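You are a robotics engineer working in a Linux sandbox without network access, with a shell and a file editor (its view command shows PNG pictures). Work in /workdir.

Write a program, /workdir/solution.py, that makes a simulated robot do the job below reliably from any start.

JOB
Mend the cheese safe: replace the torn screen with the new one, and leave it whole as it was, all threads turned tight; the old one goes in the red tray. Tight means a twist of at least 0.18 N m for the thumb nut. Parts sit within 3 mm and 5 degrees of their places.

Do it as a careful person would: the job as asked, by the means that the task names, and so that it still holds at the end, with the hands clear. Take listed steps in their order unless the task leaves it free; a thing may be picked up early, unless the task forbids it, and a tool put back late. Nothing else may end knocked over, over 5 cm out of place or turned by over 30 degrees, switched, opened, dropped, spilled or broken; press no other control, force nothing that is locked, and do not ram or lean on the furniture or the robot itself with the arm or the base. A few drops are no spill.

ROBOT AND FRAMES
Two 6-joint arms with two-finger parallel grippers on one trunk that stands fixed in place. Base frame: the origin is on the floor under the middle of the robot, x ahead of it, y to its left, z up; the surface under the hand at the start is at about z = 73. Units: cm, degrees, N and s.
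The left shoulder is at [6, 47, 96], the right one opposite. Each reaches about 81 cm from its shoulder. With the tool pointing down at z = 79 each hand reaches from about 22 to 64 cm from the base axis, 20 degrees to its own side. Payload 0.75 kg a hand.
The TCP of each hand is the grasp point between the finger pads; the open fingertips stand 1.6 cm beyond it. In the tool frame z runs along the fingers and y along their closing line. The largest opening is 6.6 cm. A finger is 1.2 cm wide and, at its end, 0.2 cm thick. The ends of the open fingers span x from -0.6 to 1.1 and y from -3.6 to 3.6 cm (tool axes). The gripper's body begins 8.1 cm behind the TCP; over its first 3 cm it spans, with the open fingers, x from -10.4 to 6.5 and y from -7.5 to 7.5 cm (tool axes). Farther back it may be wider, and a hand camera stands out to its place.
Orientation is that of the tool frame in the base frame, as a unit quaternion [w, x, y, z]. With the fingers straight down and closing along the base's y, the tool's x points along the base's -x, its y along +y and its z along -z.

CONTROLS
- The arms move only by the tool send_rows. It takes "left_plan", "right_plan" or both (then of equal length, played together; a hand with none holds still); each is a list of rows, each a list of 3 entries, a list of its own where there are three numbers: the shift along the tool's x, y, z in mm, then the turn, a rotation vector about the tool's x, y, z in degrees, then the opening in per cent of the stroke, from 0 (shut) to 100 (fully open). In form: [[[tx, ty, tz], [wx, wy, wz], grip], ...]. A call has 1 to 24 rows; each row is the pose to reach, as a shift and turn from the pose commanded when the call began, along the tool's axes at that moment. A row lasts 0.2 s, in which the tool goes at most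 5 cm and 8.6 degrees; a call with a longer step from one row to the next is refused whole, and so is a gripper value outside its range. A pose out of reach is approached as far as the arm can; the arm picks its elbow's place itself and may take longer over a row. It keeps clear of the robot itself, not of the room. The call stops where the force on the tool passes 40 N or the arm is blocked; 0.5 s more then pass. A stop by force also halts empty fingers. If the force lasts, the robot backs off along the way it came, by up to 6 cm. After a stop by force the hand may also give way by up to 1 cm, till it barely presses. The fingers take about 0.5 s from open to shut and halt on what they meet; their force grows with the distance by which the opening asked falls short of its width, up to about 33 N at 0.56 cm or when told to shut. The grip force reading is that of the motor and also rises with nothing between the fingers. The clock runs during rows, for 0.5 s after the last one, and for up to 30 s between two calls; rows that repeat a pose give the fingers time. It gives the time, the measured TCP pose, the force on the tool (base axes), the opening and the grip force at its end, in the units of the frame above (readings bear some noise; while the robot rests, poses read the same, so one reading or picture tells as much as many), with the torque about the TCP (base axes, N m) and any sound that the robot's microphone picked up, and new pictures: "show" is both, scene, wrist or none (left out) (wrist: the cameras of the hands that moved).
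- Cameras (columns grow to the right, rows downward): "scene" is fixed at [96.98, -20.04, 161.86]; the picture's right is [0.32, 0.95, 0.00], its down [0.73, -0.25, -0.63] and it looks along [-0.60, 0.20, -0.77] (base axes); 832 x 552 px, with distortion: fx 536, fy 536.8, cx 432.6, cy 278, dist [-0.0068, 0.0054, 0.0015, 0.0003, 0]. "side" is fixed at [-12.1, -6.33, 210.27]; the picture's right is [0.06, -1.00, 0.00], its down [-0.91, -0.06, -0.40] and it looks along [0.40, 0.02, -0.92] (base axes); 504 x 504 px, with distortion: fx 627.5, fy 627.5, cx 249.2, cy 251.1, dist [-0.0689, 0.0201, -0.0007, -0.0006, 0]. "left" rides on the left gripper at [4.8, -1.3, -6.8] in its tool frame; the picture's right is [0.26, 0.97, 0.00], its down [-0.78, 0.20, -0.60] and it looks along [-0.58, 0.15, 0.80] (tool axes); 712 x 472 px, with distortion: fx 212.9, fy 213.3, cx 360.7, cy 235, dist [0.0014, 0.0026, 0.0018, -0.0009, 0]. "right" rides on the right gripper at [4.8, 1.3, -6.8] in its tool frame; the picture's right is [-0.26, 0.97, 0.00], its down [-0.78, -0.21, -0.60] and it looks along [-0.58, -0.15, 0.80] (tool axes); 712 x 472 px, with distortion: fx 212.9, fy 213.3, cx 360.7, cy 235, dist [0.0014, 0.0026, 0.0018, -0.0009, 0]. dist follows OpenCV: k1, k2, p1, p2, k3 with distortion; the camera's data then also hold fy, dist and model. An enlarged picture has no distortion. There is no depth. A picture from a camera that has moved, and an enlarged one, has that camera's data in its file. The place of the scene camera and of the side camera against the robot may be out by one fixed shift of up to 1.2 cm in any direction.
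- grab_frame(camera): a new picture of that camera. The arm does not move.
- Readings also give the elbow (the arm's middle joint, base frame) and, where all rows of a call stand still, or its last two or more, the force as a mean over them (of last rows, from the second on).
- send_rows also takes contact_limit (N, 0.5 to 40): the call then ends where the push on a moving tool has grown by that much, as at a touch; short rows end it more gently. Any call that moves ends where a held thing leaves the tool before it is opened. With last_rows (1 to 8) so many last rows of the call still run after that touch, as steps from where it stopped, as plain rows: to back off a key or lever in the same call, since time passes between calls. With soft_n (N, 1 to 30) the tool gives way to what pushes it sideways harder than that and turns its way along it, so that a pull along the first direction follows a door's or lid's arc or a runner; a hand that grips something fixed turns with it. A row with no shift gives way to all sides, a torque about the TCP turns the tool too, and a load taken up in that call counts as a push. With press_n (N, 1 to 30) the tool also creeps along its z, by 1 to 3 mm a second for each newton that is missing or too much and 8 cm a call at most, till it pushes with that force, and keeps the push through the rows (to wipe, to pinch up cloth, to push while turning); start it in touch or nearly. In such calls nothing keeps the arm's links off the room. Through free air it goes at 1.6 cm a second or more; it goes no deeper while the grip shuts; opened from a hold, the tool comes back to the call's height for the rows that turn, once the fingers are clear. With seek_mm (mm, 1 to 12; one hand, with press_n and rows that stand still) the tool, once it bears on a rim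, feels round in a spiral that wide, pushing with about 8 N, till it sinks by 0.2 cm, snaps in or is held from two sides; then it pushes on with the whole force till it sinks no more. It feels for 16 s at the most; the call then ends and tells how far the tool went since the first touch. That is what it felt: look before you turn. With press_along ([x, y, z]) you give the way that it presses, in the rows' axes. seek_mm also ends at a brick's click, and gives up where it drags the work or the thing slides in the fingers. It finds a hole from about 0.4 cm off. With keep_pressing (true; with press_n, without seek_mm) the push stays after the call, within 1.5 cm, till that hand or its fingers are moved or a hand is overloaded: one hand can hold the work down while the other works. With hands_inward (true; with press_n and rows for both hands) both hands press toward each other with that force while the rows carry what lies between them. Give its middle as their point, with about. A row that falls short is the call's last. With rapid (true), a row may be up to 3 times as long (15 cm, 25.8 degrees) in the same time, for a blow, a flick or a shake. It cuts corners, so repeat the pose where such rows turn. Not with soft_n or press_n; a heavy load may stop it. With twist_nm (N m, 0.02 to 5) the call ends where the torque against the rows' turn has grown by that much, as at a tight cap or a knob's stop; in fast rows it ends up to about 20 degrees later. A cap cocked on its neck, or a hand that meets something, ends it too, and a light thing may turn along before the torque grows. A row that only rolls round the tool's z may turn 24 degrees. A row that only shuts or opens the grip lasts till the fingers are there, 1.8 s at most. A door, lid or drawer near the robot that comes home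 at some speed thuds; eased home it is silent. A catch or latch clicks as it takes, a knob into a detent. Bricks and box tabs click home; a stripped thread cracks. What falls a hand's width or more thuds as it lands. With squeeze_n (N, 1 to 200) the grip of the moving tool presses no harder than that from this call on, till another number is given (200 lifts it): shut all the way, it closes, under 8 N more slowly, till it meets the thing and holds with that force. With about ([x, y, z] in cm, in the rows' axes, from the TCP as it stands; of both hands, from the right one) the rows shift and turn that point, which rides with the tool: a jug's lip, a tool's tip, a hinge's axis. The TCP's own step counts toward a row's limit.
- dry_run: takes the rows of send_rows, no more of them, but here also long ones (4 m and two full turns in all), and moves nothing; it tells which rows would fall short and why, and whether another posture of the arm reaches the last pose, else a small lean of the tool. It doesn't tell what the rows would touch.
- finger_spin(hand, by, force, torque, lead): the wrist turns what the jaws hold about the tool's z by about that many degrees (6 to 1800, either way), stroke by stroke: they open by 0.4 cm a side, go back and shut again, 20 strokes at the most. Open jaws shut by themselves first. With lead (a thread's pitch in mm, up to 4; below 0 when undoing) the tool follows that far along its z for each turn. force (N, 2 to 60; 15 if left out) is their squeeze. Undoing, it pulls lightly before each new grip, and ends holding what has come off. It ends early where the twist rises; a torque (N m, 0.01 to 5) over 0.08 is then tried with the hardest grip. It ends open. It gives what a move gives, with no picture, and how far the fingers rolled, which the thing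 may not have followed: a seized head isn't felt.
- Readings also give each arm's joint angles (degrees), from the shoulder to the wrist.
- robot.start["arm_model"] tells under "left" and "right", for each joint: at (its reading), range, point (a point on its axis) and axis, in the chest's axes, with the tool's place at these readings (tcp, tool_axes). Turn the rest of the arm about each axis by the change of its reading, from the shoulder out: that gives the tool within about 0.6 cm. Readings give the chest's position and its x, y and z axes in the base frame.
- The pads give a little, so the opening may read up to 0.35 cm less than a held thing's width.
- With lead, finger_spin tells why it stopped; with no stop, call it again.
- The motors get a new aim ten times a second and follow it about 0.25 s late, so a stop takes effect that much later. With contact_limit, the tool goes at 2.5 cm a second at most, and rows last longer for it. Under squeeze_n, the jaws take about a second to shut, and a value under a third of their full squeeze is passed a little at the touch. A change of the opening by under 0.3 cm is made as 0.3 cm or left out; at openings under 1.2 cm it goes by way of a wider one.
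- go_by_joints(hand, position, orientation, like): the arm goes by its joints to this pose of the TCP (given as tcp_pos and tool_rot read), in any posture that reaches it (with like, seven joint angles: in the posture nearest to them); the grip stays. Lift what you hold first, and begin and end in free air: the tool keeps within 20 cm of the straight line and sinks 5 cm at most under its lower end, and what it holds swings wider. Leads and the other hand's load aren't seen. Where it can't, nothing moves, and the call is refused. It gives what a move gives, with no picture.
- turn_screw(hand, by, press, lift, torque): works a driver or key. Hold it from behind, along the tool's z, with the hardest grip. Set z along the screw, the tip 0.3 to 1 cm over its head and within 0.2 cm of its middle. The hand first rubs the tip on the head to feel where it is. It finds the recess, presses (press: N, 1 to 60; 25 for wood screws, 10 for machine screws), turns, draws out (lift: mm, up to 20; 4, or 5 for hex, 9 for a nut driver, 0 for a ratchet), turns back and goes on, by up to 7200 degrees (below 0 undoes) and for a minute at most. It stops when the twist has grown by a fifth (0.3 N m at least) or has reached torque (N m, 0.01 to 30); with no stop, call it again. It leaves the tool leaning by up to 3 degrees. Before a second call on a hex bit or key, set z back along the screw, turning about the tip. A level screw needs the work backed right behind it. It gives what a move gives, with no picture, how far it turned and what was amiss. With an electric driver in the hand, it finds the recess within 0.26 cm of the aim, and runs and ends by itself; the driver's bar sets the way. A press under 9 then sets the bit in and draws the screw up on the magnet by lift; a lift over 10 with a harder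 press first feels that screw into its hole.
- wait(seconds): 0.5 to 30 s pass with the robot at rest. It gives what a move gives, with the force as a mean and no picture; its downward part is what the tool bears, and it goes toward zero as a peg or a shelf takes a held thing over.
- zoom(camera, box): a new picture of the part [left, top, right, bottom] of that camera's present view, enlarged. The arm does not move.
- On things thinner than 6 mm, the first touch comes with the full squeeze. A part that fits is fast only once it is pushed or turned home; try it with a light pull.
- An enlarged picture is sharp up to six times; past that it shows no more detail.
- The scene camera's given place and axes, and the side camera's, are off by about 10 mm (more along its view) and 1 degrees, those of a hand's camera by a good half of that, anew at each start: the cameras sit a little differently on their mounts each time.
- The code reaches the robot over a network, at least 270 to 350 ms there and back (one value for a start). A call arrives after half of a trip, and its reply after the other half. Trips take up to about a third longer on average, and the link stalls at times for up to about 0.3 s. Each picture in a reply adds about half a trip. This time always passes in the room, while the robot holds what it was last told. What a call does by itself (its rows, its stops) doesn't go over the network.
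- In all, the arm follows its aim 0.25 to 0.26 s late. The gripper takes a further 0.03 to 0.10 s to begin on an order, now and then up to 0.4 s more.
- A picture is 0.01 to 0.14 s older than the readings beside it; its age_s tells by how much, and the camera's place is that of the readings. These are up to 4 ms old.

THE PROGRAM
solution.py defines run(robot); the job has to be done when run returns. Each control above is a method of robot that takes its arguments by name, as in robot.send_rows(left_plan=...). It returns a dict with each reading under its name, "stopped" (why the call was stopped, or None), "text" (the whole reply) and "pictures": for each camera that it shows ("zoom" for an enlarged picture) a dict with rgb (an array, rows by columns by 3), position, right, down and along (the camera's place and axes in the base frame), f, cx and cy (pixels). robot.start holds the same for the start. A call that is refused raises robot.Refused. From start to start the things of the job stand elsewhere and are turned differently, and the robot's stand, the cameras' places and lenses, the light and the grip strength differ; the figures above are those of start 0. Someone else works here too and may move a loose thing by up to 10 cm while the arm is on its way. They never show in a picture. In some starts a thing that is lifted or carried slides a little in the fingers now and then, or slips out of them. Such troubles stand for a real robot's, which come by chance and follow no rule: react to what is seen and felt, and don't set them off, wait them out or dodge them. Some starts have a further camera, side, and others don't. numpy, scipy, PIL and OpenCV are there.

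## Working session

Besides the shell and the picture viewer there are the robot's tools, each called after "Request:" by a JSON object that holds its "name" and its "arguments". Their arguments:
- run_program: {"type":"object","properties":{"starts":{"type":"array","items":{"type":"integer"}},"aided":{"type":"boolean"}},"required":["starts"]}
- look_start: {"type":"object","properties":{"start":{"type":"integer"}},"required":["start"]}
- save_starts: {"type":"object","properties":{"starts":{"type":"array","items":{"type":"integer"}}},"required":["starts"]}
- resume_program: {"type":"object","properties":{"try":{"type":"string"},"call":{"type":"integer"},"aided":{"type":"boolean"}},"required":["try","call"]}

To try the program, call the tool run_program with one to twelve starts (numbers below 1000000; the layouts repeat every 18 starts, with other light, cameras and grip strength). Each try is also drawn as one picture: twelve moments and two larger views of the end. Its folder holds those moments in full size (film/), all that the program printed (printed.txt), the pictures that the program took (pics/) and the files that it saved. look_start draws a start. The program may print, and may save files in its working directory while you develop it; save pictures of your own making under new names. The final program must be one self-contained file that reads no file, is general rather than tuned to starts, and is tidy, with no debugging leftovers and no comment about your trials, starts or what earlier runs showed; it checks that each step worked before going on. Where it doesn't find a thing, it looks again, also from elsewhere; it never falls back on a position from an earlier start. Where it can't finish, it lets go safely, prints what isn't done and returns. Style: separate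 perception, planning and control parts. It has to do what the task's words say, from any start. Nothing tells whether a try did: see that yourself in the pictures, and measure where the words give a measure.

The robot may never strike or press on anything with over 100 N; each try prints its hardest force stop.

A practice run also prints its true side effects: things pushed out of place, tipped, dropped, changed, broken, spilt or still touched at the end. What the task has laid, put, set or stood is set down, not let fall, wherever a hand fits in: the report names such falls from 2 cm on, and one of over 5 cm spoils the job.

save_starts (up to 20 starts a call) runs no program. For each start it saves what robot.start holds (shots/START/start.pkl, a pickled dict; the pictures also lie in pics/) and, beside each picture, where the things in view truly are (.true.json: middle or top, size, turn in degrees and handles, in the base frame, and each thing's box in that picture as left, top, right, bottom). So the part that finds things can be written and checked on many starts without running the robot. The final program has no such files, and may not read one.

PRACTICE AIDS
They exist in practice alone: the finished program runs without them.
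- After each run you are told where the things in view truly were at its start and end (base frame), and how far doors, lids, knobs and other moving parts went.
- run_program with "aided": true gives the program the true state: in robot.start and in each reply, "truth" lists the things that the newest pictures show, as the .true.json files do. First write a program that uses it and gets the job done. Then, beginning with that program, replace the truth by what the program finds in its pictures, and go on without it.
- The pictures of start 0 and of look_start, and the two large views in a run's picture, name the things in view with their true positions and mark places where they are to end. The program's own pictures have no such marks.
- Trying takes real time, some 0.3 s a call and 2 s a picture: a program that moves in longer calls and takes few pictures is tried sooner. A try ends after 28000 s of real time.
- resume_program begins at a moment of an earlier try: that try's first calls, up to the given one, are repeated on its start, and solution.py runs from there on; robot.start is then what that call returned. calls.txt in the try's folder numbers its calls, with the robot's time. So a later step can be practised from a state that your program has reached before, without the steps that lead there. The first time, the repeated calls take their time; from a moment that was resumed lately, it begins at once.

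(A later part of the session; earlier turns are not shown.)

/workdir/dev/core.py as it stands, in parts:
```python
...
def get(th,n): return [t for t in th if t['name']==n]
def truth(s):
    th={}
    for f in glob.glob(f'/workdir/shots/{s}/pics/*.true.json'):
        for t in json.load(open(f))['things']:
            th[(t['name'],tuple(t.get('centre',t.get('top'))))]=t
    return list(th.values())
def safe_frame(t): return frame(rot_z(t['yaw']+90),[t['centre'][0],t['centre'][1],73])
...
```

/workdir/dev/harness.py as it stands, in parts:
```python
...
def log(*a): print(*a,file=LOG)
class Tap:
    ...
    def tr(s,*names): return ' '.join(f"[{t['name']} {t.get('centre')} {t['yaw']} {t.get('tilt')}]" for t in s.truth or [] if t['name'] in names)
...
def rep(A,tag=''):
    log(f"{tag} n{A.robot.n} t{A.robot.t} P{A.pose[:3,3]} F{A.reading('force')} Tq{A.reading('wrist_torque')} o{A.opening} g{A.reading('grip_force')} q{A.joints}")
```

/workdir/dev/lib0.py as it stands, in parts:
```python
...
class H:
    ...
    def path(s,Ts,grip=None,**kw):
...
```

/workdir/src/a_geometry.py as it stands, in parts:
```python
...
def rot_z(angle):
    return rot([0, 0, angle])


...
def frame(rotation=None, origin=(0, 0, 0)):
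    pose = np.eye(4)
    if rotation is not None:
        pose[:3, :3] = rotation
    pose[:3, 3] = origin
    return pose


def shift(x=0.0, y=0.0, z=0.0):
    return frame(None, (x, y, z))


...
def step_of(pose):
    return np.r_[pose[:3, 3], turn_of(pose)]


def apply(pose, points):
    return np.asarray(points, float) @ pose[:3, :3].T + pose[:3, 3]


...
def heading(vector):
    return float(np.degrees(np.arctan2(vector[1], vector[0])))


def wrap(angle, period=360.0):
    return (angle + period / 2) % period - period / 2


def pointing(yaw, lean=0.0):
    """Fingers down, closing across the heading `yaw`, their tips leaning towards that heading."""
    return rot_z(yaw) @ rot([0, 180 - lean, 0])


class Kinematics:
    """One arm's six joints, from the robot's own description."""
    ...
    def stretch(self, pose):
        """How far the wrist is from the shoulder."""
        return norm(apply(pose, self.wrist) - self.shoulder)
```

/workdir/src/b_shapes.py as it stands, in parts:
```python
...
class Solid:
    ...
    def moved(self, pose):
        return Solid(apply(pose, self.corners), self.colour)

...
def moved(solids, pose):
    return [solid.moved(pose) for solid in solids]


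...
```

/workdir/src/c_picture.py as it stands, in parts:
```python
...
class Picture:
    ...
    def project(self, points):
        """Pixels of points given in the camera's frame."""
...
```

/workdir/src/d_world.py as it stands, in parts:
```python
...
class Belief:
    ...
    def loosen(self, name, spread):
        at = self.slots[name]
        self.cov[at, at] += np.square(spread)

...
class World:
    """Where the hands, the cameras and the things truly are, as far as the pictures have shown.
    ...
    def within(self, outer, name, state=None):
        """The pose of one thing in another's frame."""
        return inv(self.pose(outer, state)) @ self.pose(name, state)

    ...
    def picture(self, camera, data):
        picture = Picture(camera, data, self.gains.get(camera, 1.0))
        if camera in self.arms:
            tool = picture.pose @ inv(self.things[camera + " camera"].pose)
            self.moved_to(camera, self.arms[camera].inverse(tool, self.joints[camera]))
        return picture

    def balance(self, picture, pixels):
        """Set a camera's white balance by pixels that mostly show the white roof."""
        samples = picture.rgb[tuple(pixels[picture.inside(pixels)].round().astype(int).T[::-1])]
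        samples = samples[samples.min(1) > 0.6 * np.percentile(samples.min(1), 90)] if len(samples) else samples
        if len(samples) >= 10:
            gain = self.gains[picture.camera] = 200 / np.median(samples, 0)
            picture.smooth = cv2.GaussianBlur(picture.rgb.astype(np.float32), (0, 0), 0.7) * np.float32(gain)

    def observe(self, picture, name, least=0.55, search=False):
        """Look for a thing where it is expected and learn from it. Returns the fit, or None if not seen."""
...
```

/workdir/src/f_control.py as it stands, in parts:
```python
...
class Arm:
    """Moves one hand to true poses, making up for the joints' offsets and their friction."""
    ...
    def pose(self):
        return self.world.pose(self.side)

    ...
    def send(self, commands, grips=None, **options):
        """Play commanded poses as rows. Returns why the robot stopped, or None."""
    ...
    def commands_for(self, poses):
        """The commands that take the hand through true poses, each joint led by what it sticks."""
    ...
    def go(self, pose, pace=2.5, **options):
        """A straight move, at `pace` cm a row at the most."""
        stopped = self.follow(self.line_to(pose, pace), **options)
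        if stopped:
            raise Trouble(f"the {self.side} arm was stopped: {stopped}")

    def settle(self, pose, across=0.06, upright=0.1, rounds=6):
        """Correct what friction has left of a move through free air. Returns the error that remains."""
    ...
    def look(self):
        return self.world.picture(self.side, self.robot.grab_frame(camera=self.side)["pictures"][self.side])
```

```bash
cd /workdir; cat src/f_control.py dev/core.py dev/harness.py solution.py
```

```text
# ======================================================================== control

class Arm:
    """Moves one hand to true poses, making up for the joints' offsets and their friction."""
    STICK = np.array([0.2, 0.55, 0.4, 0.25, 0.15, 0.25])
    STROKE = 6.6

    def __init__(self, robot, world, side):
        self.robot, self.world, self.side, self.kinematics = robot, world, side, world.arms[side]
        self.command = self.kinematics.tool
        self.sag = np.array([0.05, 0.2, 0.1, 0, 0.1, 0.1])
        self.lead = np.zeros(6)
        self.grip = 100.0
        self.take_in(robot.start)

    def take_in(self, reply):
        self.reply = reply
        joints = np.array(self.reading("joint angles"))[Kinematics.JOINTS]
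        self.world.moved_to(self.side, self.kinematics.refined(joints, self.reading("tcp_pos")))
        self.world.openings[self.side] = self.opening

    def reading(self, name):
        return np.array(self.reply[f"{self.side}_{name}"])

    @property
    def pose(self):
        return self.world.pose(self.side)

    @property
    def joints(self):
        return self.world.joints[self.side]

    @property
    def aim(self):
        return self.kinematics.inverse(self.command, self.joints)

    @property
    def opening(self):
        return float(self.reading("opening"))

    def joints_for(self, pose, near=None):
        """The readings that the joints give when the hand truly is at `pose`."""
        offsets = self.world.offsets(self.side)
        return self.kinematics.inverse(pose, (self.joints if near is None else near) + offsets) - offsets

    def send(self, commands, grips=None, **options):
        """Play commanded poses as rows. Returns why the robot stopped, or None."""
        grips = [self.grip] * len(commands) if grips is None else grips
        for first in range(0, len(commands), 24):
            batch = list(zip(commands, grips))[first:first + 24]
            steps = [step_of(inv(self.command) @ command) for command, _ in batch]
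            rows = [[(10 * step[:3]).tolist(), step[3:].tolist(), float(grip)]
                    for step, (_, grip) in zip(steps, batch)]
            self.take_in(self.robot.send_rows(**{self.side + "_plan": rows}, **options))
            self.command, self.grip = batch[-1]
            if self.reply["stopped"]:
                self.command, self.lead = self.kinematics.forward(self.joints - self.sag), np.zeros(6)
                return self.reply["stopped"]
        return None

    def commands_for(self, poses):
        """The commands that take the hand through true poses, each joint led by what it sticks."""
        commands, joints, last = [], self.joints, self.command
        for pose in poses:
            ahead = self.joints_for(pose, joints)
            self.lead = np.clip(self.lead + 8 * self.STICK * (ahead - joints), -self.STICK, self.STICK)
            command, joints = self.kinematics.forward(ahead + self.lead - self.sag), ahead
            step = step_of(inv(last) @ command)
            count = int(max(norm(step[:3]) / 4.8, norm(step[3:]) / 8.4)) + 1
            commands += [blend(last, command, (k + 1) / count) for k in range(count)]
            last = command
        return commands

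    def follow(self, poses, **options):
        return self.send(self.commands_for(poses), **options)

    def line_to(self, pose, pace=2.5):
        start = self.pose
        step = step_of(inv(start) @ pose)
        count = int(max(norm(step[:3]) / pace, norm(step[3:]) / 6.8)) + 1
        return [blend(start, pose, (k + 1) / count) for k in range(count)]

    def go(self, pose, pace=2.5, **options):
        """A straight move, at `pace` cm a row at the most."""
        stopped = self.follow(self.line_to(pose, pace), **options)
        if stopped:
            raise Trouble(f"the {self.side} arm was stopped: {stopped}")

    def settle(self, pose, across=0.06, upright=0.1, rounds=6):
        """Correct what friction has left of a move through free air. Returns the error that remains."""
        for round_ in range(rounds + 1):
            error = pose[:3, 3] - self.pose[:3, 3]
            turn = norm(turn_of(pose @ inv(self.pose)))
            if round_ == rounds or (norm(error[:2]) < across and abs(error[2]) < upright and turn < 0.7):
                return error
            short = self.joints_for(pose) - self.joints
            lead = np.where(abs(short) > 0.05, np.sign(short) * self.STICK, self.lead)
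            aim = self.aim + 0.9 * short * (abs(short) > 0.05) + 0.6 * (lead - self.lead)
            self.lead = lead
            self.send([self.kinematics.forward(aim)])
            self.sag += 0.25 * (self.joints - aim + self.lead - self.sag)

    def set_grip(self, opening, squeeze=None):
        options = {} if squeeze is None else {"squeeze_n": squeeze}
        self.send([self.command], [min(100.0, 100 * opening / self.STROKE)], **options)

    def look(self):
        return self.world.picture(self.side, self.robot.grab_frame(camera=self.side)["pictures"][self.side])


import glob,pickle,json,sys,os
TRACE=lambda *a:None
SEEN=lambda *a:None
for _f in sorted(glob.glob('/workdir/src/[a-z]_*.py')): exec(compile(open(_f).read(),_f,'exec'),globals())
np.set_printoptions(precision=2,suppress=True,linewidth=200)
def get(th,n): return [t for t in th if t['name']==n]
def truth(s):
    th={}
    for f in glob.glob(f'/workdir/shots/{s}/pics/*.true.json'):
        for t in json.load(open(f))['things']:
            th[(t['name'],tuple(t.get('centre',t.get('top'))))]=t
    return list(th.values())
def safe_frame(t): return frame(rot_z(t['yaw']+90),[t['centre'][0],t['centre'][1],73])
def rpose(r,h):
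    q=r[h+'_tool_rot']; return frame(Rotation.from_quat([q[1],q[2],q[3],q[0]]).as_matrix(),r[h+'_tcp_pos'])
def draw(pic,pts,good=None,k=1,im=None):
    if im is None: im=cv2.resize(pic.rgb,None,fx=k,fy=k,interpolation=cv2.INTER_CUBIC)
    for j,p in enumerate(pic.project(pts)):
        if abs(p).max()<5000: cv2.circle(im,tuple(int(round(v*16)) for v in (p+.5)*k-.5),13,(0,255,0) if good is None or good[j] else (255,0,255),-1,cv2.LINE_AA,4)
    return im
def sheet(ims,cols,out='/tmp/m.png'):
    h=max(i.shape[0] for i in ims); w=max(i.shape[1] for i in ims); W=np.zeros((h*((len(ims)+cols-1)//cols),w*cols,3),np.uint8)
    for i,im in enumerate(ims): W[(i//cols)*h:(i//cols)*h+im.shape[0],(i%cols)*w:(i%cols)*w+im.shape[1]]=im
    cv2.imwrite(out,W[...,::-1])
"development only: logging, checkpoints, truth"
import core,time,os,pickle,copy,sys
from core import *
LOG=open('log.txt','a',buffering=1)
def log(*a): print(*a,file=LOG)
class Tap:
    "counts calls and keeps the newest truth"
    def __init__(s,robot):
        s._r=robot; s.start=robot.start; s.Refused=robot.Refused; s.n=0; s.truth=robot.start.get('truth'); s.t=robot.start.get('time_s',0); s.t0=time.time()
    def __getattr__(s,name):
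        if name.startswith('_'): raise AttributeError(name)
        f=getattr(s._r,name)
        def call(**kw):
            s.n+=1; r=f(**kw)
            if r.get('truth'): s.truth=r['truth']
            s.t=r.get('time_s',s.t)
            extra={k:v for k,v in r.items() if not k.startswith(('left','right','chest')) and k not in('text','truth','pictures','time_s','arm_model','taken') and v and name!='zoom'}
            if extra: log(f'  !! call {s.n} {name}',extra)
            return r
        return call
    def __reduce__(s): return (type(None),())
    def tr(s,*names): return ' '.join(f"[{t['name']} {t.get('centre')} {t['yaw']} {t.get('tilt')}]" for t in s.truth or [] if t['name'] in names)
last=[None]; K=[0]; SAVE=[False]
def _trace(*a): last[0]=a
def _seen(p,n,f,st,su):
    log(f'     see {p.camera} {n} {f.share:.2f} {f.count} {st} chi {su:.1f}')
    if SAVE[0]:
        line=visible_outline(p,SAVE[1](n),f.pose,()); a=last[0]
        p.dbg=draw(p,apply(a[1],a[2].points),a[3],im=getattr(p,'dbg',None))
        if not hasattr(p,'k'): K[0]+=1; p.k=K[0]
        cv2.imwrite(f'dbg_{p.k:03d}_{p.camera}.jpg',p.dbg[...,::-1])
core.TRACE=_trace; core.SEEN=_seen
def rep(A,tag=''):
    log(f"{tag} n{A.robot.n} t{A.robot.t} P{A.pose[:3,3]} F{A.reading('force')} Tq{A.reading('wrist_torque')} o{A.opening} g{A.reading('grip_force')} q{A.joints}")
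import sys; sys.path.insert(0,'/workdir/dev')
from harness import *
def views(A,centre):
    d=centre-A.kinematics.shoulder; az=heading(d); out=[]
    for dy,lean,roll,dist in ((0,20,0,16),(35,25,60,14),(0,10,130,13),(-35,25,0,14),(0,15,-70,13),(0,15,-130,13),(0,35,0,15)):
        for more in range(0,40,3):
            R=pointing(az+dy,lean+more)@rot_z(roll); T=frame(R,centre-R[:,2]*dist)
            if A.kinematics.stretch(T)<57.5 and T[2,3]>centre[2]+8: out.append(T); break
    return out
def run(robot):
    robot=Tap(robot); W=World(robot.start); SAVE[:]=[True,W.solids]
    L,R=Arm(robot,W,'left'),Arm(robot,W,'right')
    S=safe_frame(get(robot.truth,'cheese safe')[0]); S[2,3]=0
    W.put('safe','table',S,(1.5,1.5,0,0,0,2),SHUT_SAFE)
    for A,O,sg in((R,L,-1),(L,R,1)):
        O.go(frame(pointing(0,10),[30,-sg*38,108]),4)
        for k,T in enumerate(views(A,apply(W.pose('safe'),[0,0,ROOF_TOP]))):
            A.go(T,4); p=A.look()
            if k==0:
                g=np.array([[x,y,16.2] for x in range(-5,6) for y in range(-5,6)]); W.balance(p,p.project(apply(W.within(A.side+' camera','safe'),g)))
            if k in(0,3): W.observe(p,A.side)
            W.observe(p,'safe',search=k<3)
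    log(step_of(inv(S)@W.pose('safe')))
    W.things['safe']=W.things['safe']._replace(solids=moved(ROOF,shift(z=POST_TOP)))
    for i in(0,1): W.put(f'nut{i}','safe',shift(*STUDS[i],ROOF_TOP),(.03,.03,.02,0,0,0),NUT)
    pickle.dump((robot.n,W,L,R),open('ck_cal.pkl','wb')); log('ck',robot.n)
    A=L; az=heading(W.pose('nut0')[:3,3]-A.kinematics.shoulder)
    def at(yaw,up=0):
        return frame(pointing(yaw),W.pose('nut0')[:3,3]+[0,0,2.0+up])@shift(-0.1,0,0)
    def see():
        W.belief.loosen('safe',(.1,.1,0,0,0,.5)); W.belief.loosen('nut0',(0,0,.1,0,0,0)); p=A.look(); W.observe(p,'safe'); W.observe(p,'nut0')
        log('nut',W.within('safe','nut0')[:3,3],'in hand',W.within(A.side,'nut0')[:3,3],robot.tr('thumb nut','cheese safe'))
    A.grip=60
    A.go(at(az-150,4)); see()
    for k in range(8):
        A.go(at(az-150),1); see(); log('settle',A.settle(at(az-150))); rep(A,'at')
        A.set_grip(0,25); rep(A,'shut')
        for j in range(5 if k==0 else 1):
            n=3 if k==0 else 15
            c=A.command; A.send([c@frame(rot_z(-20*(i+1))) for i in range(n)]); rep(A,'turned')
        see(); robot.zoom(camera='scene',box=[490,190,570,260])
        A.set_grip(4.0); see()
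        c=A.command; A.send([c@frame(rot_z(20*(i+1))) for i in range(15)]); rep(A,'back')
    print('real',time.time()-robot.t0)
```

View /workdir/start0/pics/000_scene.png

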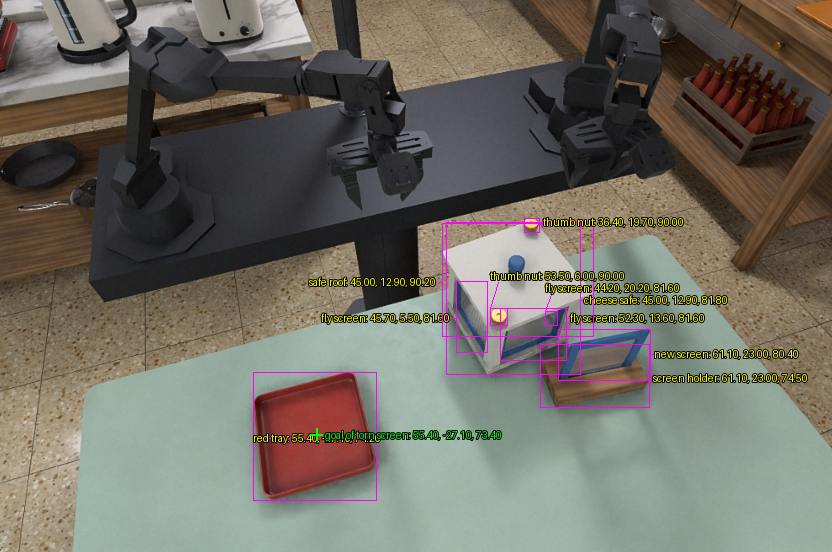

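```bash
cd /workdir; ls runs runs/007_start0 | head -80; cat runs/007_start0/log.txt | grep -v "see " | cut -c1-260 | head -60; cat shots/0/pics/000_scene.true.json | head -c 3500
```

```text
runs:
002_start0
003_start0
004_start0
004_start3
004_start7
005_start0
006_start0
007_start0

runs/007_start0:
calls.txt
ck_cal.pkl
dbg_001_right.jpg
dbg_002_right.jpg
dbg_003_right.jpg
dbg_004_right.jpg
dbg_005_right.jpg
dbg_006_right.jpg
dbg_007_right.jpg
dbg_008_left.jpg
dbg_009_left.jpg
dbg_010_left.jpg
dbg_011_left.jpg
dbg_012_left.jpg
dbg_013_left.jpg
dbg_014_left.jpg
dbg_015_left.jpg
dbg_016_left.jpg
dbg_017_left.jpg
dbg_018_left.jpg
dbg_019_left.jpg
dbg_020_left.jpg
dbg_021_left.jpg
dbg_022_left.jpg
dbg_023_left.jpg
dbg_024_left.jpg
dbg_025_left.jpg
dbg_026_left.jpg
dbg_027_left.jpg
dbg_028_left.jpg
dbg_029_left.jpg
dbg_030_left.jpg
dbg_031_left.jpg
dbg_032_left.jpg
dbg_033_left.jpg
dbg_034_left.jpg
dbg_035_left.jpg
dbg_036_left.jpg
dbg_037_left.jpg
dbg_038_left.jpg
dbg_039_left.jpg
film
film.png
log.txt
pics
printed.txt
solution.py
[ 0.09 -0.29 72.9   0.    0.   -0.04]
ck 30
nut [-7.74  7.73 16.17] in hand [-0.4   0.35  6.05] [cheese safe [45.0, 12.9, 81.8] -84.0 0] [thumb nut [36.4, 19.7, 90.0] -84.0 0] [thumb nut [53.5, 6.0, 90.0] -84.0 0]
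nut [-7.73  7.73 16.22] in hand [-0.22 -0.17  1.82] [cheese safe [45.0, 12.9, 81.8] -84.0 0] [thumb nut [36.4, 19.7, 90.0] -84.0 0] [thumb nut [53.5, 6.0, 90.0] -84.0 0]
settle [-0.   -0.03  0.02]
at n40 t79.7 P[36.58 19.49 91.1 ] F[-3.4  4.3  0.1] Tq[ 0.18  0.03 -0.08] o4.0 g0.1 q[  43.87   15.47   98.73   -4.61   65.13 -150.4 ]
shut n41 t81.4 P[36.56 19.52 91.09] F[-5.1  6.5  0.9] Tq[ 0.14 -0.18 -0.05] o2.45 g22.8 q[  43.9    15.49   98.73   -4.7    65.23 -150.3 ]
turned n42 t82.9 P[36.5  19.73 91.12] F[-3.9  4.7  2.9] Tq[-0.06 -0.21 -0.2 ] o2.45 g22.7 q[ 43.75  15.58  98.57  -4.72  66.06 -91.  ]
turned n43 t84.4 P[36.18 19.62 91.12] F[-7.7  8.7  2.6] Tq[-0.05  0.01 -0.17] o2.45 g23.0 q[ 44.03  15.58  98.57  -4.38  66.55 -30.9 ]
turned n44 t85.9 P[36.07 19.43 91.12] F[-3.3  2.6  7.6] Tq[ 0.32  0.25 -0.19] o2.45 g22.3 q[44.2  15.6  98.55 -4.1  66.44 29.  ]
turned n45 t87.3 P[36.12 19.21 91.12] F[-8.2  7.1 -1.3] Tq[-0.07 -0.06 -0.21] o2.45 g22.7 q[44.34 15.64 98.49 -3.98 65.97 88.8 ]
turned n46 t88.8 P[36.34 19.18 91.14] F[-1.4  0.8  3.2] Tq[ 0.08  0.28 -0.14] o2.45 g22.7 q[ 44.26  15.63  98.44  -4.22  65.51 148.8 ]
nut [-7.73  7.73 16.27] in hand [-0.2  -0.06  1.88] [cheese safe [44.9, 12.7, 81.8] -83.0 0] [thumb nut [36.3, 19.5, 90.1] -147.0 0] [thumb nut [53.5, 5.9, 90.0] -83.0 0]
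nut [-7.73  7.73 16.32] in hand [-0.13  0.01  1.8 ] [cheese safe [44.9, 12.7, 81.8] -83.0 0] [thumb nut [36.3, 19.5, 90.1] -147.0 0] [thumb nut [53.5, 5.9, 90.0] -83.0 0]
back n51 t95.8 P[36.54 19.22 91.16] F[-0.2  0.3  0. ] Tq[-0.03  0.1   0.15] o4.03 g0.1 q[  44.16   15.7    98.29   -4.52   65.4  -149.3 ]
nut [-7.73  7.73 16.3 ] in hand [-0.1  -0.04  2.01] [cheese safe [44.9, 12.7, 81.8] -83.0 0] [thumb nut [36.3, 19.5, 90.1] -147.0 0] [thumb nut [53.5, 5.9, 90.0] -83.0 0]
settle [-0.05  0.02 -0.07]
at n57 t101.9 P[36.51 19.23 91.29] F[-6.8  6.2 -0.2] Tq[ 0.05  0.16 -0.1 ] o4.03 g0.0 q[  44.28   15.32   98.55   -4.81   65.13 -150.3 ]
shut n58 t103.6 P[36.63 19.28 91.34] F[-1.2  2.3  2.5] Tq[ 0.08  0.23 -0.12] o2.45 g23.1 q[  44.11   15.54   98.11   -4.8    65.64 -150.2 ]
turned n59 t107.5 P[36.51 18.77 91.38] F[-2.7  2.2  0. ] Tq[-0.02  0.33 -0.05] o2.45 g22.4 q[ 44.68  15.57  98.04  -4.61  65.04 149.3 ]
nut [-7.73  7.73 16.35] in hand [-0.39 -0.07  2.06] [cheese safe [45.1, 12.5, 81.8] -83.0 0] [thumb nut [36.5, 19.3, 90.2] 150.0 0] [thumb nut [53.7, 5.7, 90.0] -83.0 0]
nut [-7.73  7.73 16.41] in hand [-0.09  0.23  1.97] [cheese safe [45.1, 12.5, 81.8] -83.0 0] [thumb nut [36.5, 19.3, 90.2] 150.0 0] [thumb nut [53.7, 5.7, 90.0] -83.0 0]
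back n64 t114.6 P[36.78 19.17 91.39] F[-3.7  2.8  0.1] Tq[0.06 0.05 0.16] o4.03 g0.0 q[  44.22   15.63   97.94   -5.09   65.41 -149.2 ]
nut [-7.73  7.73 16.37] in hand [-0.07 -0.15  2.14] [cheese safe [45.1, 12.5, 81.8] -83.0 0] [thumb nut [36.5, 19.3, 90.2] 150.0 0] [thumb nut [53.7, 5.7, 90.0] -83.0 0]
settle [-0.09  0.02  0.05]
at n72 t122.8 P[36.69 18.93 91.25] F[ 8.5 -6.5 -0.9] Tq[-0.12 -0.01 -0.08] o4.03 g0.2 q[  44.36   15.98   97.68   -4.72   65.4  -149.9 ]
shut n73 t124.3 P[36.65 19.03 91.27] F[ 3.9 -2.9  0.4] Tq[-0.27  0.02 -0.15] o2.45 g22.7 q[  44.39   15.96   97.68   -4.91   65.7  -149.8 ]
turned n74 t128.3 P[36.4  18.9  91.35] F[ 2.2 -0.4 -0.3] Tq[ 0.02 -0.04 -0.19] o2.45 g23.2 q[ 44.78  15.53  98.16  -4.91  65.37 149.9 ]
nut [-7.73  7.73 16.47] in hand [-0.19 -0.06  1.86] [cheese safe [45.1, 12.5, 81.8] -83.0 0] [thumb nut [36.4, 19.3, 90.2] 90.0 0] [thumb nut [53.7, 5.8, 90.0] -83.0 0]
nut [-7.74  7.73 16.49] in hand [-0.1  -0.05  1.83] [cheese safe [45.1, 12.5, 81.8] -83.0 0] [thumb nut [36.4, 19.3, 90.2] 90.0 0] [thumb nut [53.7, 5.8, 90.0] -83.0 0]
back n79 t135.2 P[36.35 19.03 91.38] F[-2.   2.2 -2.6] Tq[-0.13  0.    0.16] o4.03 g0.0 q[  44.72   15.54   98.08   -4.99   65.87 -148.7 ]
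nut [-7.73  7.73 16.45] in hand [-0.1  -0.35  1.99] [cheese safe [45.1, 12.5, 81.8] -83.0 0] [thumb nut [36.4, 19.3, 90.2] 90.0 0] [thumb nut [53.7, 5.8, 90.0] -83.0 0]
settle [-0.02 -0.04  0.1 ]
at n84 t140.1 P[36.62 19.03 91.29] F[ 2.8 -2.6 -4.2] Tq[0.07 0.05 0.08] o4.03 g0.1 q[  44.31   15.72   97.96   -4.7    65.48 -150.  ]
shut n85 t141.6 P[36.63 19.04 91.32] F[-1.1  0.4 -0.6] Tq[ 0.02 -0.08  0.  ] o2.45 g21.8 q[  44.28   15.72   97.9    -4.7    65.56 -150.  ]
turned n86 t145.5 P[36.69 19.   91.44] F[ 1.3 -1.5  0.5] Tq[ 0.1   0.15 -0.09] o2.45 g22.6 q[ 44.19  15.6   97.86  -4.4   65.44 149.1 ]
nut [-7.73  7.73 16.55] in hand [-0.26 -0.06  1.87] [cheese safe [45.2, 12.6, 81.8] -84.0 0] [thumb nut [36.7, 19.5, 90.3] 28.0 0] [thumb nut [53.8, 5.7, 90.0] -84.0 0]
nut [-7.74  7.73 16.58] in hand [-0.2  -0.13  1.86] [cheese safe [45.2, 12.6, 81.8] -84.0 0] [thumb nut [36.7, 19.5, 90.3] 28.0 0] [thumb nut [53.8, 5.7, 90.0] -84.0 0]
back n91 t152.4 P[36.8  18.96 91.58] F[ 5.8 -5.5 -1.5] Tq[0.04 0.1  0.17] o4.03 g0.1 q[  44.2    15.59   97.6    -4.6    65.56 -149.3 ]
nut [-7.74  7.73 16.52] in hand [ 0.04 -0.18  2.15] [cheese safe [45.2, 12.6, 81.8] -84.0 0] [thumb nut [36.7, 19.5, 90.3] 28.0 0] [thumb nut [53.8, 5.7, 90.0] -84.0 0]
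settle [ 0.01 -0.02  0.12]
at n99 t160.7 P[36.79 19.15 91.35] F[ 6.7 -5.9 -0.7] Tq[-0.06 -0.02  0.08] o4.03 g0.1 q[  44.08   15.92   97.57   -4.81   65.94 -150.2 ]
shut n100 t162.2 P[36.7  19.24 91.36] F[ 3.1 -3.4  0.5] Tq[0.06 0.08 0.08] o2.45 g22.6 q[  44.03   15.87   97.62   -4.73   66.23 -150.2 ]
turned n101 t166.1 P[36.62 19.16 91.42] F[ 2.5 -0.6  0.3] Tq[-0.03  0.22 -0.1 ] o2.45 g22.1 q[ 44.21  15.81  97.6   -4.69  66.3  149.  ]
nut [-7.74  7.73 16.62] in hand [-0.04 -0.07  1.79] [cheese safe [45.2, 12.6, 81.8] -84.0 0] [thumb nut [36.6, 19.5, 90.4] -32.0 0] [thumb nut [53.8, 5.8, 90.0] -84.0 0]
nut [-7.74  7.73 16.64] in hand [ 0.02 -0.03  1.74] [cheese safe [45.2, 12.6, 81.8] -84.0 0] [thumb nut [36.7, 19.5, 90.4] -31.0 0] [thumb nut [53.8, 5.8, 90.0] -84.0 0]
back n106 t173.0 P[36.6  19.14 91.44] F[ 0.6 -1.3 -0.4] Tq[0.12 0.03 0.12] o4.05 g0.0 q[  44.2    15.78   97.6    -4.6    66.31 -149.6 ]
nut [-7.74  7.73 16.62] in hand [-0.03 -0.19  1.95] [cheese safe [45.2, 12.6, 81.8] -84.0 0] [thumb nut [36.7, 19.5, 90.4] -31.0 0] [thumb nut [53.8, 5.8, 90.0] -84.0 0]
settle [ 0.14 -0.15  0.07]
at n114 t181.2 P[36.67 19.26 91.51] F[-6.6  5.3 -1.4] Tq[-0.12 -0.04 -0.06] o4.05 g0.0 q[  44.02   15.73   97.51   -4.69   66.54 -150.3 ]
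shut n115 t183.0 P[36.76 19.25 91.53] F[-7.4  6.  -0.8] Tq[-0.22 -0.15 -0.15] o2.45 g22.6 q[  44.05   15.77   97.39   -4.92   66.51 -150.  ]
turned n116 t186.8 P[36.66 19.17 91.57] F[-4.5  3.1 -0.5] Tq[ 0.07  0.22 -0.13] o2.45 g22.9 q[ 44.13  15.79  97.31  -4.63  66.71 149.  ]
nut [-7.74  7.73 16.71] in hand [-0.07 -0.07  1.83] [cheese safe [45.2, 12.6, 81.8] -84.0 0] [thumb nut [36.7, 19.5, 90.5] -91.0 0] [thumb nut [53.7, 5.7, 90.0] -84.0 0]
nut [-7.74  7.73 16.73] in hand [-0.07  0.01  1.81] [cheese safe [45.2, 12.6, 81.8] -84.0 0] [thumb nut [36.7, 19.5, 90.5] -91.0 0] [thumb nut [53.7, 5.7, 90.0] -84.0 0]
back n121 t193.9 P[36.85 19.24 91.58] F[-1.7  1.5 -0.5] Tq[-0.02 -0.03  0.11] o4.03 g0.1 q[  44.05   15.87   97.17   -5.02   66.66 -149.2 ]
nut [-7.74  7.73 16.7 ] in hand [-0.25 -0.22  1.94] [cheese safe [45.2, 12.6, 81.8] -84.0 0] [thumb nut [36.7, 19.5, 90.5] -91.0 0] [thumb nut [53.7, 5.7, 90.0] -84.0 0]
settle [ 0.01 -0.06  0.03]
at n129 t202.1 P[36.84 19.18 91.62] F[-5.4  5.5 -0.8] Tq[-0.13 -0.03 -0.1 ] o4.03 g0.1 q[  44.03   15.76   97.27   -4.93   66.47 -150.1 ]
shut n130 t203.8 P[36.84 19.17 91.56] F[-8.1  6.   0.5] Tq[-0.03 -0.2  -0.11] o2.45 g22.3 q[  44.03   15.88   97.21   -4.89   66.51 -150.1 ]
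turned n131 t207.7 P[36.71 19.03 91.59] F[-3.6  3.   2.6] Tq[ 0.1   0.2  -0.11] o2.45 g23.0 q[ 44.26  16.    96.96  -4.71  66.85 149.  ]
{"time_s": 0.0, "things": [{"name": "cheese safe", "centre": [45.0, 12.9, 81.8], "size": [17.6, 17.6, 17.6], "yaw": -84.0, "tilt": 0, "foot_top_z": [73.0, 90.6], "box": [446, 222, 580, 374]}, {"name": "new screen", "centre": [61.1, 23.0, 80.4], "size": [13.7, 0.7, 12.9], "yaw": -96.0, "tilt": 0, "foot_top_z": [74.0, 86.9], "box": [558, 329, 650, 380]}, {"name": "fly screen", "centre": [45.7, 5.5, 81.6], "size": [13.7, 0.7, 12.9], "yaw": 6.0, "tilt": 0, "foot_top_z": [75.2, 88.1], "box": [456, 281, 487, 352]}, {"name": "fly screen", "centre": [52.3, 13.6, 81.6], "size": [13.7, 0.7, 12.9], "yaw": -84.0, "tilt": 0, "foot_top_z": [75.2, 88.1], "box": [500, 308, 566, 360]}, {"name": "fly screen", "centre": [44.2, 20.2, 81.6], "size": [13.7, 0.7, 12.9], "yaw": 6.0, "tilt": 0, "foot_top_z": [75.2, 88.1], "box": [545, 311, 557, 325]}, {"name": "safe roof", "centre": [45.0, 12.9, 90.2], "size": [19.2, 19.2, 4.0], "yaw": -84.0, "tilt": 0, "foot_top_z": [88.2, 92.2], "handles": [[45.0, 12.9, 91.4]], "box": [442, 223, 593, 336]}, {"name": "thumb nut", "centre": [36.4, 19.7, 90.0], "size": [2.6, 2.6, 1.6], "yaw": -84.0, "tilt": 0, "foot_top_z": [89.2, 90.8], "box": [524, 218, 539, 232]}, {"name": "thumb nut", "centre": [53.5, 6.0, 90.0], "size": [2.6, 2.6, 1.6], "yaw": -84.0, "tilt": 0, "foot_top_z": [89.2, 90.8], "box": [490, 308, 507, 325]}, {"name": "torn screen", "centre": [37.6, 12.1, 81.6], "size": [13.7, 0.7, 12.9], "yaw": -84.0, "tilt": 0, "foot_top_z": [75.2, 88.1]}, {"name": "scrap tray", "top": [55.4, -27.1, 73.4], "size": [17.4, 17.4], "yaw": 88.0}, {"name": "screen holder", "centre": [61.1, 23.0, 74.5], "size": [17.0, 8.0, 3.0], "yaw":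 -96.0, "tilt": 0, "foot_top_z": [73.0, 76.0], "box": [540, 344, 649, 407]}, {"name": "red tray", "centre": [55.4, -27.1, 74.2], "size": [18.0, 18.0, 2.5], "yaw": 88.0, "tilt": 0, "foot_top_z": [73.0, 75.5], "box": [253, 372, 376, 500]}]}
```

```bash
cd /workdir; cat > dev/t9.py <<'E'
from core import *
for s in range(18):
    st=pickle.load(open(f'/workdir/shots/{s}/start.pkl','rb')); th=truth(s)
    S=safe_frame(get(th,'cheese safe')[0]); K={h:Kinematics(st,h) for h in('left','right')}
    f=lambda p:' '.join(f"{norm((p-K[h].shoulder)[:2]):.0f}/{heading(p-K[h].shoulder)-heading(S[:,0]):4.0f}" for h in K)
    n=get(th,'new screen')[0]; t=get(th,'red tray')[0]
    print(s,K['left'].shoulder.round(0),S[:2,3].round(0),round(heading(S[:,0])),'| near',f(apply(S,[-7.75,7.75,0])),'| far',f(apply(S,[7.75,-7.75,0])),'| knob',f(S[:3,3]),'| new',n['centre'][:2],wrap(n['yaw']+90,180),f(np.array(n['centre'])),'| tray',t['centre'][:2],t['yaw'])
print(K['left'].limits)
E
cd dev && python t9.py
```

```text
0 [ 6. 47. 96.] [45. 13.] 6 | near 41/ -48 73/  59 | far 63/ -47 71/  42 | knob 52/ -47 71/  51 | new [61.1, 23.0] -6.0 60/ -30 89/  46 | tray [55.4, -27.1] 88.0Traceback (most recent call last):
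  File "/workdir/dev/t9.py", line 6, in <module>
    n=get(th,'new screen')[0]; t=get(th,'red tray')[0]
                                 ~~~~~~~~~~~~~~~~~~^^^
IndexError: list index out of range
```

```bash
cd /workdir/dev; sed -i "s/t=get(th,'red tray')\[0\]/t=get(th,'scrap tray')[0]/; s/t\['centre'\]\[:2\],t\['yaw'\]/t['top'][:2],t['yaw']/; s/n=get(th,'new screen')\[0\]/n=(get(th,'new screen')+get(th,'screen holder'))[0]/" t9.py; python t9.py
```

```text
0 [ 6. 47. 96.] [45. 13.] 6 | near 41/ -48 73/  59 | far 63/ -47 71/  42 | knob 52/ -47 71/  51 | new [61.1, 23.0] -6.0 60/ -30 89/  46 | tray [55.4, -27.1] 88.0
1 [ 6. 47. 96.] [47.  7.] 3 | near 46/ -48 70/  59 | far 68/ -47 68/  41 | knob 57/ -47 68/  50 | new [54.6, 33.5] 4.0 50/ -19 94/  56 | tray [57.3, -19.4] -68.0
2 [ 6. 47. 96.] [44. -1.] -2 | near 50/ -51 62/  63 | far 72/ -49 59/  42 | knob 61/ -50 59/  52 | new [56.6, 30.7] -8.0 53/ -16 93/  59 | tray [45.5, -25.1] -88.0
3 [ 6. 47. 96.] [45. -0.] -19 | near 51/ -28 66/  78 | far 72/ -33 57/  59 | knob 61/ -31 61/  69 | new [57.4, 27.0] -32.0 55/  -2 90/  74 | tray [58.2, -24.0] -99.0
4 [ 6. 47. 96.] [40.  8.] -6 | near 41/ -42 69/  73 | far 63/ -43 62/  54 | knob 52/ -43 65/  64 | new [56.4, 15.2] 2.0 60/ -26 80/  57 | tray [53.0, -28.4] -106.0
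5 [ 6. 47. 96.] [46.  7.] -16 | near 46/ -26 72/  78 | far 67/ -32 63/  60 | knob 57/ -30 67/  70 | new [63.8, 23.2] 3.0 63/  -6 91/  67 | tray [49.9, -25.6] -113.0
6 [ 6. 47. 96.] [40.  7.] 9 | near 42/ -62 65/  58 | far 64/ -56 64/  38 | knob 53/ -58 64/  48 | new [58.5, 30.3] -5.0 55/ -27 93/  47 | tray [57.5, -24.1] -86.0
7 [ 6. 47. 96.] [43.  4.] 21 | near 47/ -76 61/  43 | far 67/ -67 66/  24 | knob 57/ -71 63/  33 | new [50.7, 31.7] 16.0 47/ -40 91/  39 | tray [46.3, -22.8] -103.0
8 [ 6. 47. 96.] [40. -1.] -25 | near 48/ -26 64/  87 | far 69/ -32 52/  68 | knob 59/ -30 57/  79 | new [46.1, 29.5] -20.0 44/   1 86/  87 | tray [36.9, -25.9] -108.0
9 [ 6. 47. 96.] [34. -4.] 10 | near 48/ -77 53/  59 | far 68/ -67 52/  35 | knob 58/ -71 52/  47 | new [49.1, 26.8] 5.0 48/ -35 85/  50 | tray [35.7, -29.1] -100.0
10 [ 6. 47. 96.] [42.  6.] -35 | near 45/  -6 73/  97 | far 64/ -19 57/  84 | knob 54/ -14 64/  91 | new [52.7, 31.2] 33.0 49/  16 91/  94 | tray [54.5, -22.3] -68.0
11 [ 6. 47. 96.] [41.  4.] -24 | near 45/ -23 68/  87 | far 66/ -30 56/  70 | knob 56/ -27 61/  79 | new [48.1, 31.0] -5.0 45/   3 89/  86 | tray [40.4, -23.4] -89.0
12 [ 6. 47. 96.] [33. 12.] 50 | near 40/-116 60/  24 | far 51/ -92 71/   7 | knob 44/-102 65/  15 | new [38.4, 32.1] 35.0 36/ -75 85/  18 | tray [67.0, -16.8] -49.0
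13 [ 6. 47. 96.] [42.  3.] 13 | near 47/ -68 62/  51 | far 68/ -61 63/  31 | knob 57/ -64 61/  41 | new [47.4, 26.5] -7.0 46/ -39 84/  48 | tray [41.8, -23.9] -112.0
14 [ 6. 47. 96.] [40.  8.] 54 | near 46/-114 58/  13 | far 58/ -94 72/  -2 | knob 51/-103 65/   5 | new [28.4, 30.8] 53.0 28/ -90 81/  20 | tray [64.8, -14.4] -43.0
15 [ 6. 47. 96.] [43.  1.] -27 | near 49/ -20 67/  87 | far 70/ -27 55/  70 | knob 59/ -24 61/  79 | new [52.3, 30.4] 14.0 49/   7 90/  86 | tray [56.2, -24.7] -80.0
16 [ 6. 47. 96.] [42. 11.] 34 | near 42/ -87 65/  33 | far 61/ -73 73/  16 | knob 51/ -79 69/  24 | new [52.7, 38.9] 25.0 47/ -44 98/  27 | tray [43.6, -19.1] -126.0
17 [ 6. 47. 96.] [41.  3.] 9 | near 46/ -64 62/  56 | far 67/ -58 62/  35 | knob 57/ -60 61/  46 | new [58.4, 5.9] -3.0 67/ -47 74/  36 | tray [48.0, -38.8] 128.0
[[-175.  175.]
 [-104.   70.]
 [   2.  178.]
 [-175.  175.]
 [-105.  126.]
 [-175.  175.]]
```

```bash
cd /workdir; python - <<'E'
import re
s=open('src/f_control.py').read()
s=s.replace('''    def commands_for(self, poses):
''','''    def commands_for(self, poses, widest=8.4):
''').replace("norm(step[3:]) / 8.4)) + 1","norm(step[3:]) / widest)) + 1")
open('src/f_control.py','w').write(s)
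s=open('dev/harness.py').read()
s+='''
def ck(name,robot,*objs):
    pickle.dump((robot.n,objs),open(f'ck_{name}.pkl','wb')); log('ck',name,robot.n)
def unck(robot,path):
    n,objs=pickle.load(open('/workdir/runs/'+path+'.pkl','rb')); robot.n=n
    for o in objs:
        if hasattr(o,'robot'): o.robot=robot
    return objs
def views(A,centre):
    d=centre-A.kinematics.shoulder; az=heading(d); out=[]
    for dy,lean,roll,dist in ((0,20,0,16),(35,25,60,14),(0,10,130,13),(-35,25,0,14),(0,15,-70,13),(0,15,-130,13),(0,35,0,15)):
        for more in range(0,40,3):
            R=pointing(az+dy,lean+more)@rot_z(roll); T=frame(R,centre-R[:,2]*dist)
            if A.kinematics.stretch(T)<57.5 and T[2,3]>centre[2]+8: out.append(T); break
    return out
def calibrate(robot):
    W=World(robot.start)
    L,R=Arm(robot,W,'left'),Arm(robot,W,'right')
    S=safe_frame(get(robot.truth,'cheese safe')[0]); S[2,3]=0
    W.put('safe','table',S,(1.5,1.5,0,0,0,2),SHUT_SAFE)
    for A,O,sg in((R,L,-1),(L,R,1)):
        O.go(frame(pointing(0,10),[30,-sg*38,108]),4)
        for k,T in enumerate(views(A,apply(W.pose('safe'),[0,0,ROOF_TOP]))):
            A.go(T,4); p=A.look()
            if k==0:
                g=np.array([[x,y,16.2] for x in range(-5,6) for y in range(-5,6)]); W.balance(p,p.project(apply(W.within(A.side+' camera','safe'),g)))
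            if k in(0,3): W.observe(p,A.side)
            W.observe(p,'safe',search=k<3)
    W.things['safe']=W.things['safe']._replace(solids=moved(ROOF,shift(z=POST_TOP)))
    for i in(0,1): W.put(f'nut{i}','safe',shift(*STUDS[i],ROOF_TOP),(.03,.03,.02,0,0,0),NUT)
    ck('cal',robot,W,L,R)
    return W,L,R
'''
open('dev/harness.py','w').write(s)
E
cat > solution.py <<'E'
import sys; sys.path.insert(0,'/workdir/dev')
from harness import *
def plan(A,c):
    az=heading(c-A.kinematics.shoulder); best=[]
    for lean in range(0,38,6):
        half=max((h for h in range(0,151,2) if A.kinematics.stretch(frame(pointing(az+h,lean),c))<59.3),default=0)
        best.append((half-0.3*lean,lean,half))
    return az,*max(best)[1:]
def run(robot):
    robot=Tap(robot); W,L,R=calibrate(robot); SAVE[:]=[False,W.solids]
    far=abs(W.pose('safe')[1,3]-12.9)>1.2; name='nut1' if far else 'nut0'
    A=min((L,R),key=lambda a:norm((W.pose(name)[:3,3]-a.kinematics.shoulder)[:2]))
    if A is R: L.go(frame(pointing(0,10),[30,38,108]),4)
    home=W.pose(name)[:3,3]
    az,lean,half=plan(A,home+[0,0,2]); log(A.side,az,lean,half)
    s,c=np.sin(np.radians(lean)),np.cos(np.radians(lean)); ax=0.25*lean/35
    def at(yaw,p,up=0):
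        deep=0.7+min(0.3,max(0,W.within('safe',name)[2,3]-ROOF_TOP))
        return frame(pointing(yaw,lean),p+[0,0,1.1+up])@shift(-ax,0,-(FINGER_END-(deep-(0.78-ax)*s)/c))
    def see(tag):
        W.belief.loosen('safe',(.15,.15,0,0,0,1)); W.belief.loosen(name,(0,0,.03,0,0,0)); p=W.picture(A.side,A.reply['pictures'][A.side]); W.observe(p,'safe'); W.observe(p,name)
        log(tag,'nut',W.within('safe',name)[:3,3],'off home',W.pose(name)[:3,3]-home,robot.tr('thumb nut','cheese safe'))
    A.grip=60; N=lambda:W.pose(name)[:3,3]
    A.go(at(az-half,N(),5),show='wrist'); see('above')
    A.go(at(az-half,N()),1,show='wrist')
    pace,opt=(20,dict(rapid=True)) if lean==0 else (8,{}); n=int(np.ceil(2*half/pace)); total=0
    for k in range(17 if lean==0 else 30):
        see(f'stroke {k} turned {total}')
        T=at(az-half,N()); e=inv(T)@A.pose; log('   err',step_of(e))
        if norm(e[:3,3])>.2: log('   settle',A.settle(T,.12,.15,2))
        p0=N(); d=(home-p0)*[1,1,0]; d=d*min(1,.15/max(norm(d),1e-6))+[0,0,.1*2*half/360]
        ch=A.command; cs=A.commands_for([at(az-half+2*half*(i+1)/n,p0+d*(i+1)/n) for i in range(n)],pace+4*(lean==0)+.4)
        A.send([ch]+cs+[cs[-1]],[0]*(len(cs)+2),squeeze_n=20,show='wrist',**opt); rep(A,'   turned'); total+=2*half
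        log('   err end',step_of(inv(at(az+half,p0+d))@A.pose)); see('   held'); ck(f'h{k}',robot,W,L,R)
        ch=A.command; cs=A.commands_for([at(az+half-2*half*(i+1)/n,N()) for i in range(n)],pace+4*(lean==0)+.4)
        A.send([ch]+cs,[60]*(len(cs)+1),show='wrist',**opt)
    print('real',time.time()-robot.t0,robot.t)
E
```

```text
(no output)
```

Request:
{"name": "run_program", "arguments": {"starts": [0,1,4], "aided": true}}

```text
start 0: the program ran to its end; ended at 274 s after 100 calls; force stops 0; side effects: none; picture: runs/008_start0/film.png
truly, at the start (base frame, cm): cheese safe middle [45.0, 12.9, 81.8], turned -84.0 degrees; new screen middle [61.1, 23.0, 80.4], turned -96.0 degrees; fly screen middle [45.7, 5.5, 81.6], turned 6.0 degrees; fly screen middle [52.3, 13.6, 81.6], turned -84.0 degrees; fly screen middle [44.2, 20.2, 81.6], turned 6.0 degrees; safe roof middle [45.0, 12.9, 90.2], turned -84.0 degrees; thumb nut middle [36.4, 19.7, 90.0], turned -84.0 degrees; thumb nut middle [53.5, 6.0, 90.0], turned -84.0 degrees; torn screen middle [37.6, 12.1, 81.6], turned -84.0 degrees; scrap tray top [55.4, -27.1, 73.4], turned 88.0 degrees; screen holder middle [61.1, 23.0, 74.5], turned -96.0 degrees; red tray middle [55.4, -27.1, 74.2], turned 88.0 degrees
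truly, at the end (base frame, cm): cheese safe middle [45.2, 12.6, 81.8], turned -84.0 degrees; new screen middle [61.1, 23.0, 80.4], turned -96.0 degrees; fly screen middle [46.0, 5.3, 81.6], turned 6.0 degrees; fly screen middle [52.5, 13.5, 81.6], turned -83.0 degrees; fly screen middle [44.4, 20.0, 81.6], turned 6.0 degrees; safe roof middle [45.2, 12.6, 90.2], turned -84.0 degrees; thumb nut middle [36.6, 19.4, 90.6], turned -30.0 degrees; thumb nut middle [53.7, 5.8, 90.0], turned -84.0 degrees; torn screen middle [37.8, 11.8, 81.6], turned -84.0 degrees; scrap tray top [55.4, -27.1, 73.4], turned 88.0 degrees; screen holder middle [61.1, 23.0, 74.5], turned -96.0 degrees; red tray middle [55.4, -27.1, 74.2], turned 88.0 degrees
real 405.5565378665924 273.4

start 1: the program ran to its end; ended at 281 s after 109 calls; force stops 0; side effects: none; picture: runs/008_start1/film.png
truly, at the start (base frame, cm): cheese safe middle [47.0, 7.0, 81.8], turned -87.0 degrees; new screen middle [54.6, 33.5, 80.4], turned -86.0 degrees; fly screen middle [47.4, -0.3, 81.6], turned 3.0 degrees; fly screen middle [54.4, 7.4, 81.6], turned -87.0 degrees; fly screen middle [46.7, 14.4, 81.6], turned 3.0 degrees; safe roof middle [47.0, 7.0, 90.2], turned -87.0 degrees; thumb nut middle [38.9, 14.4, 90.0], turned -87.0 degrees; thumb nut middle [55.2, -0.3, 90.0], turned -87.0 degrees; torn screen middle [39.6, 6.7, 81.6], turned -87.0 degrees; scrap tray top [57.3, -19.4, 73.4], turned -68.0 degrees; screen holder middle [54.6, 33.5, 74.5], turned -86.0 degrees
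truly, at the end (base frame, cm): cheese safe middle [47.6, 5.6, 81.8], turned -90.0 degrees; new screen middle [54.6, 33.5, 80.4], turned -86.0 degrees; fly screen middle [47.6, -1.8, 81.6], turned 0.0 degrees; fly screen middle [55.0, 5.6, 81.6], turned -90.0 degrees; fly screen middle [47.6, 13.0, 81.6], turned 0.0 degrees; safe roof middle [47.6, 5.6, 90.2], turned -90.0 degrees; thumb nut middle [39.9, 13.4, 90.0], turned -90.0 degrees; thumb nut middle [55.3, -2.2, 90.5], turned 142.0 degrees; scrap tray top [57.3, -19.4, 73.4], turned -68.0 degrees; red tray middle [57.3, -19.4, 74.2], turned -68.0 degrees; screen holder middle [54.6, 33.5, 74.5], turned -86.0 degrees
real 505.82794284820557 280.7

start 4: the program ran to its end; ended at 424 s after 116 calls; force stops 0; side effects: none; picture: runs/008_start4/film.png
truly, at the start (base frame, cm): cheese safe middle [40.3, 8.0, 81.8], turned -96.0 degrees; new screen middle [56.4, 15.2, 80.4], turned -88.0 degrees; fly screen middle [39.5, 0.6, 81.6], turned -6.0 degrees; fly screen middle [47.7, 7.2, 81.6], turned -96.0 degrees; fly screen middle [41.1, 15.4, 81.6], turned -6.0 degrees; safe roof middle [40.3, 8.0, 90.2], turned -96.0 degrees; thumb nut middle [33.5, 16.6, 90.0], turned -96.0 degrees; thumb nut middle [47.1, -0.6, 90.0], turned -96.0 degrees; torn screen middle [33.0, 8.8, 81.6], turned -96.0 degrees; scrap tray top [53.0, -28.4, 73.4], turned -106.0 degrees; red tray middle [53.0, -28.4, 74.2], turned -106.0 degrees; screen holder middle [56.4, 15.2, 74.5], turned -88.0 degrees
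truly, at the end (base frame, cm): cheese safe middle [44.4, 5.7, 81.8], turned -81.0 degrees; new screen middle [56.6, 15.3, 80.4], turned -87.0 degrees; fly screen middle [45.6, -1.7, 81.6], turned 9.0 degrees; fly screen middle [51.7, 6.8, 81.6], turned -81.0 degrees; fly screen middle [43.3, 13.0, 81.6], turned 9.0 degrees; safe roof middle [44.4, 5.7, 90.2], turned -81.0 degrees; thumb nut middle [35.6, 12.1, 90.0], turned -81.0 degrees; thumb nut middle [56.2, 5.2, 73.8], turned 27.0 degrees; torn screen middle [37.1, 4.6, 81.6], turned -81.0 degrees; scrap tray top [53.0, -28.4, 73.4], turned -106.0 degrees; screen holder middle [56.7, 15.2, 74.5], turned -86.0 degrees; red tray middle [53.0, -28.4, 74.2], turned -106.0 degrees
real 666.9576275348663 423.6
```

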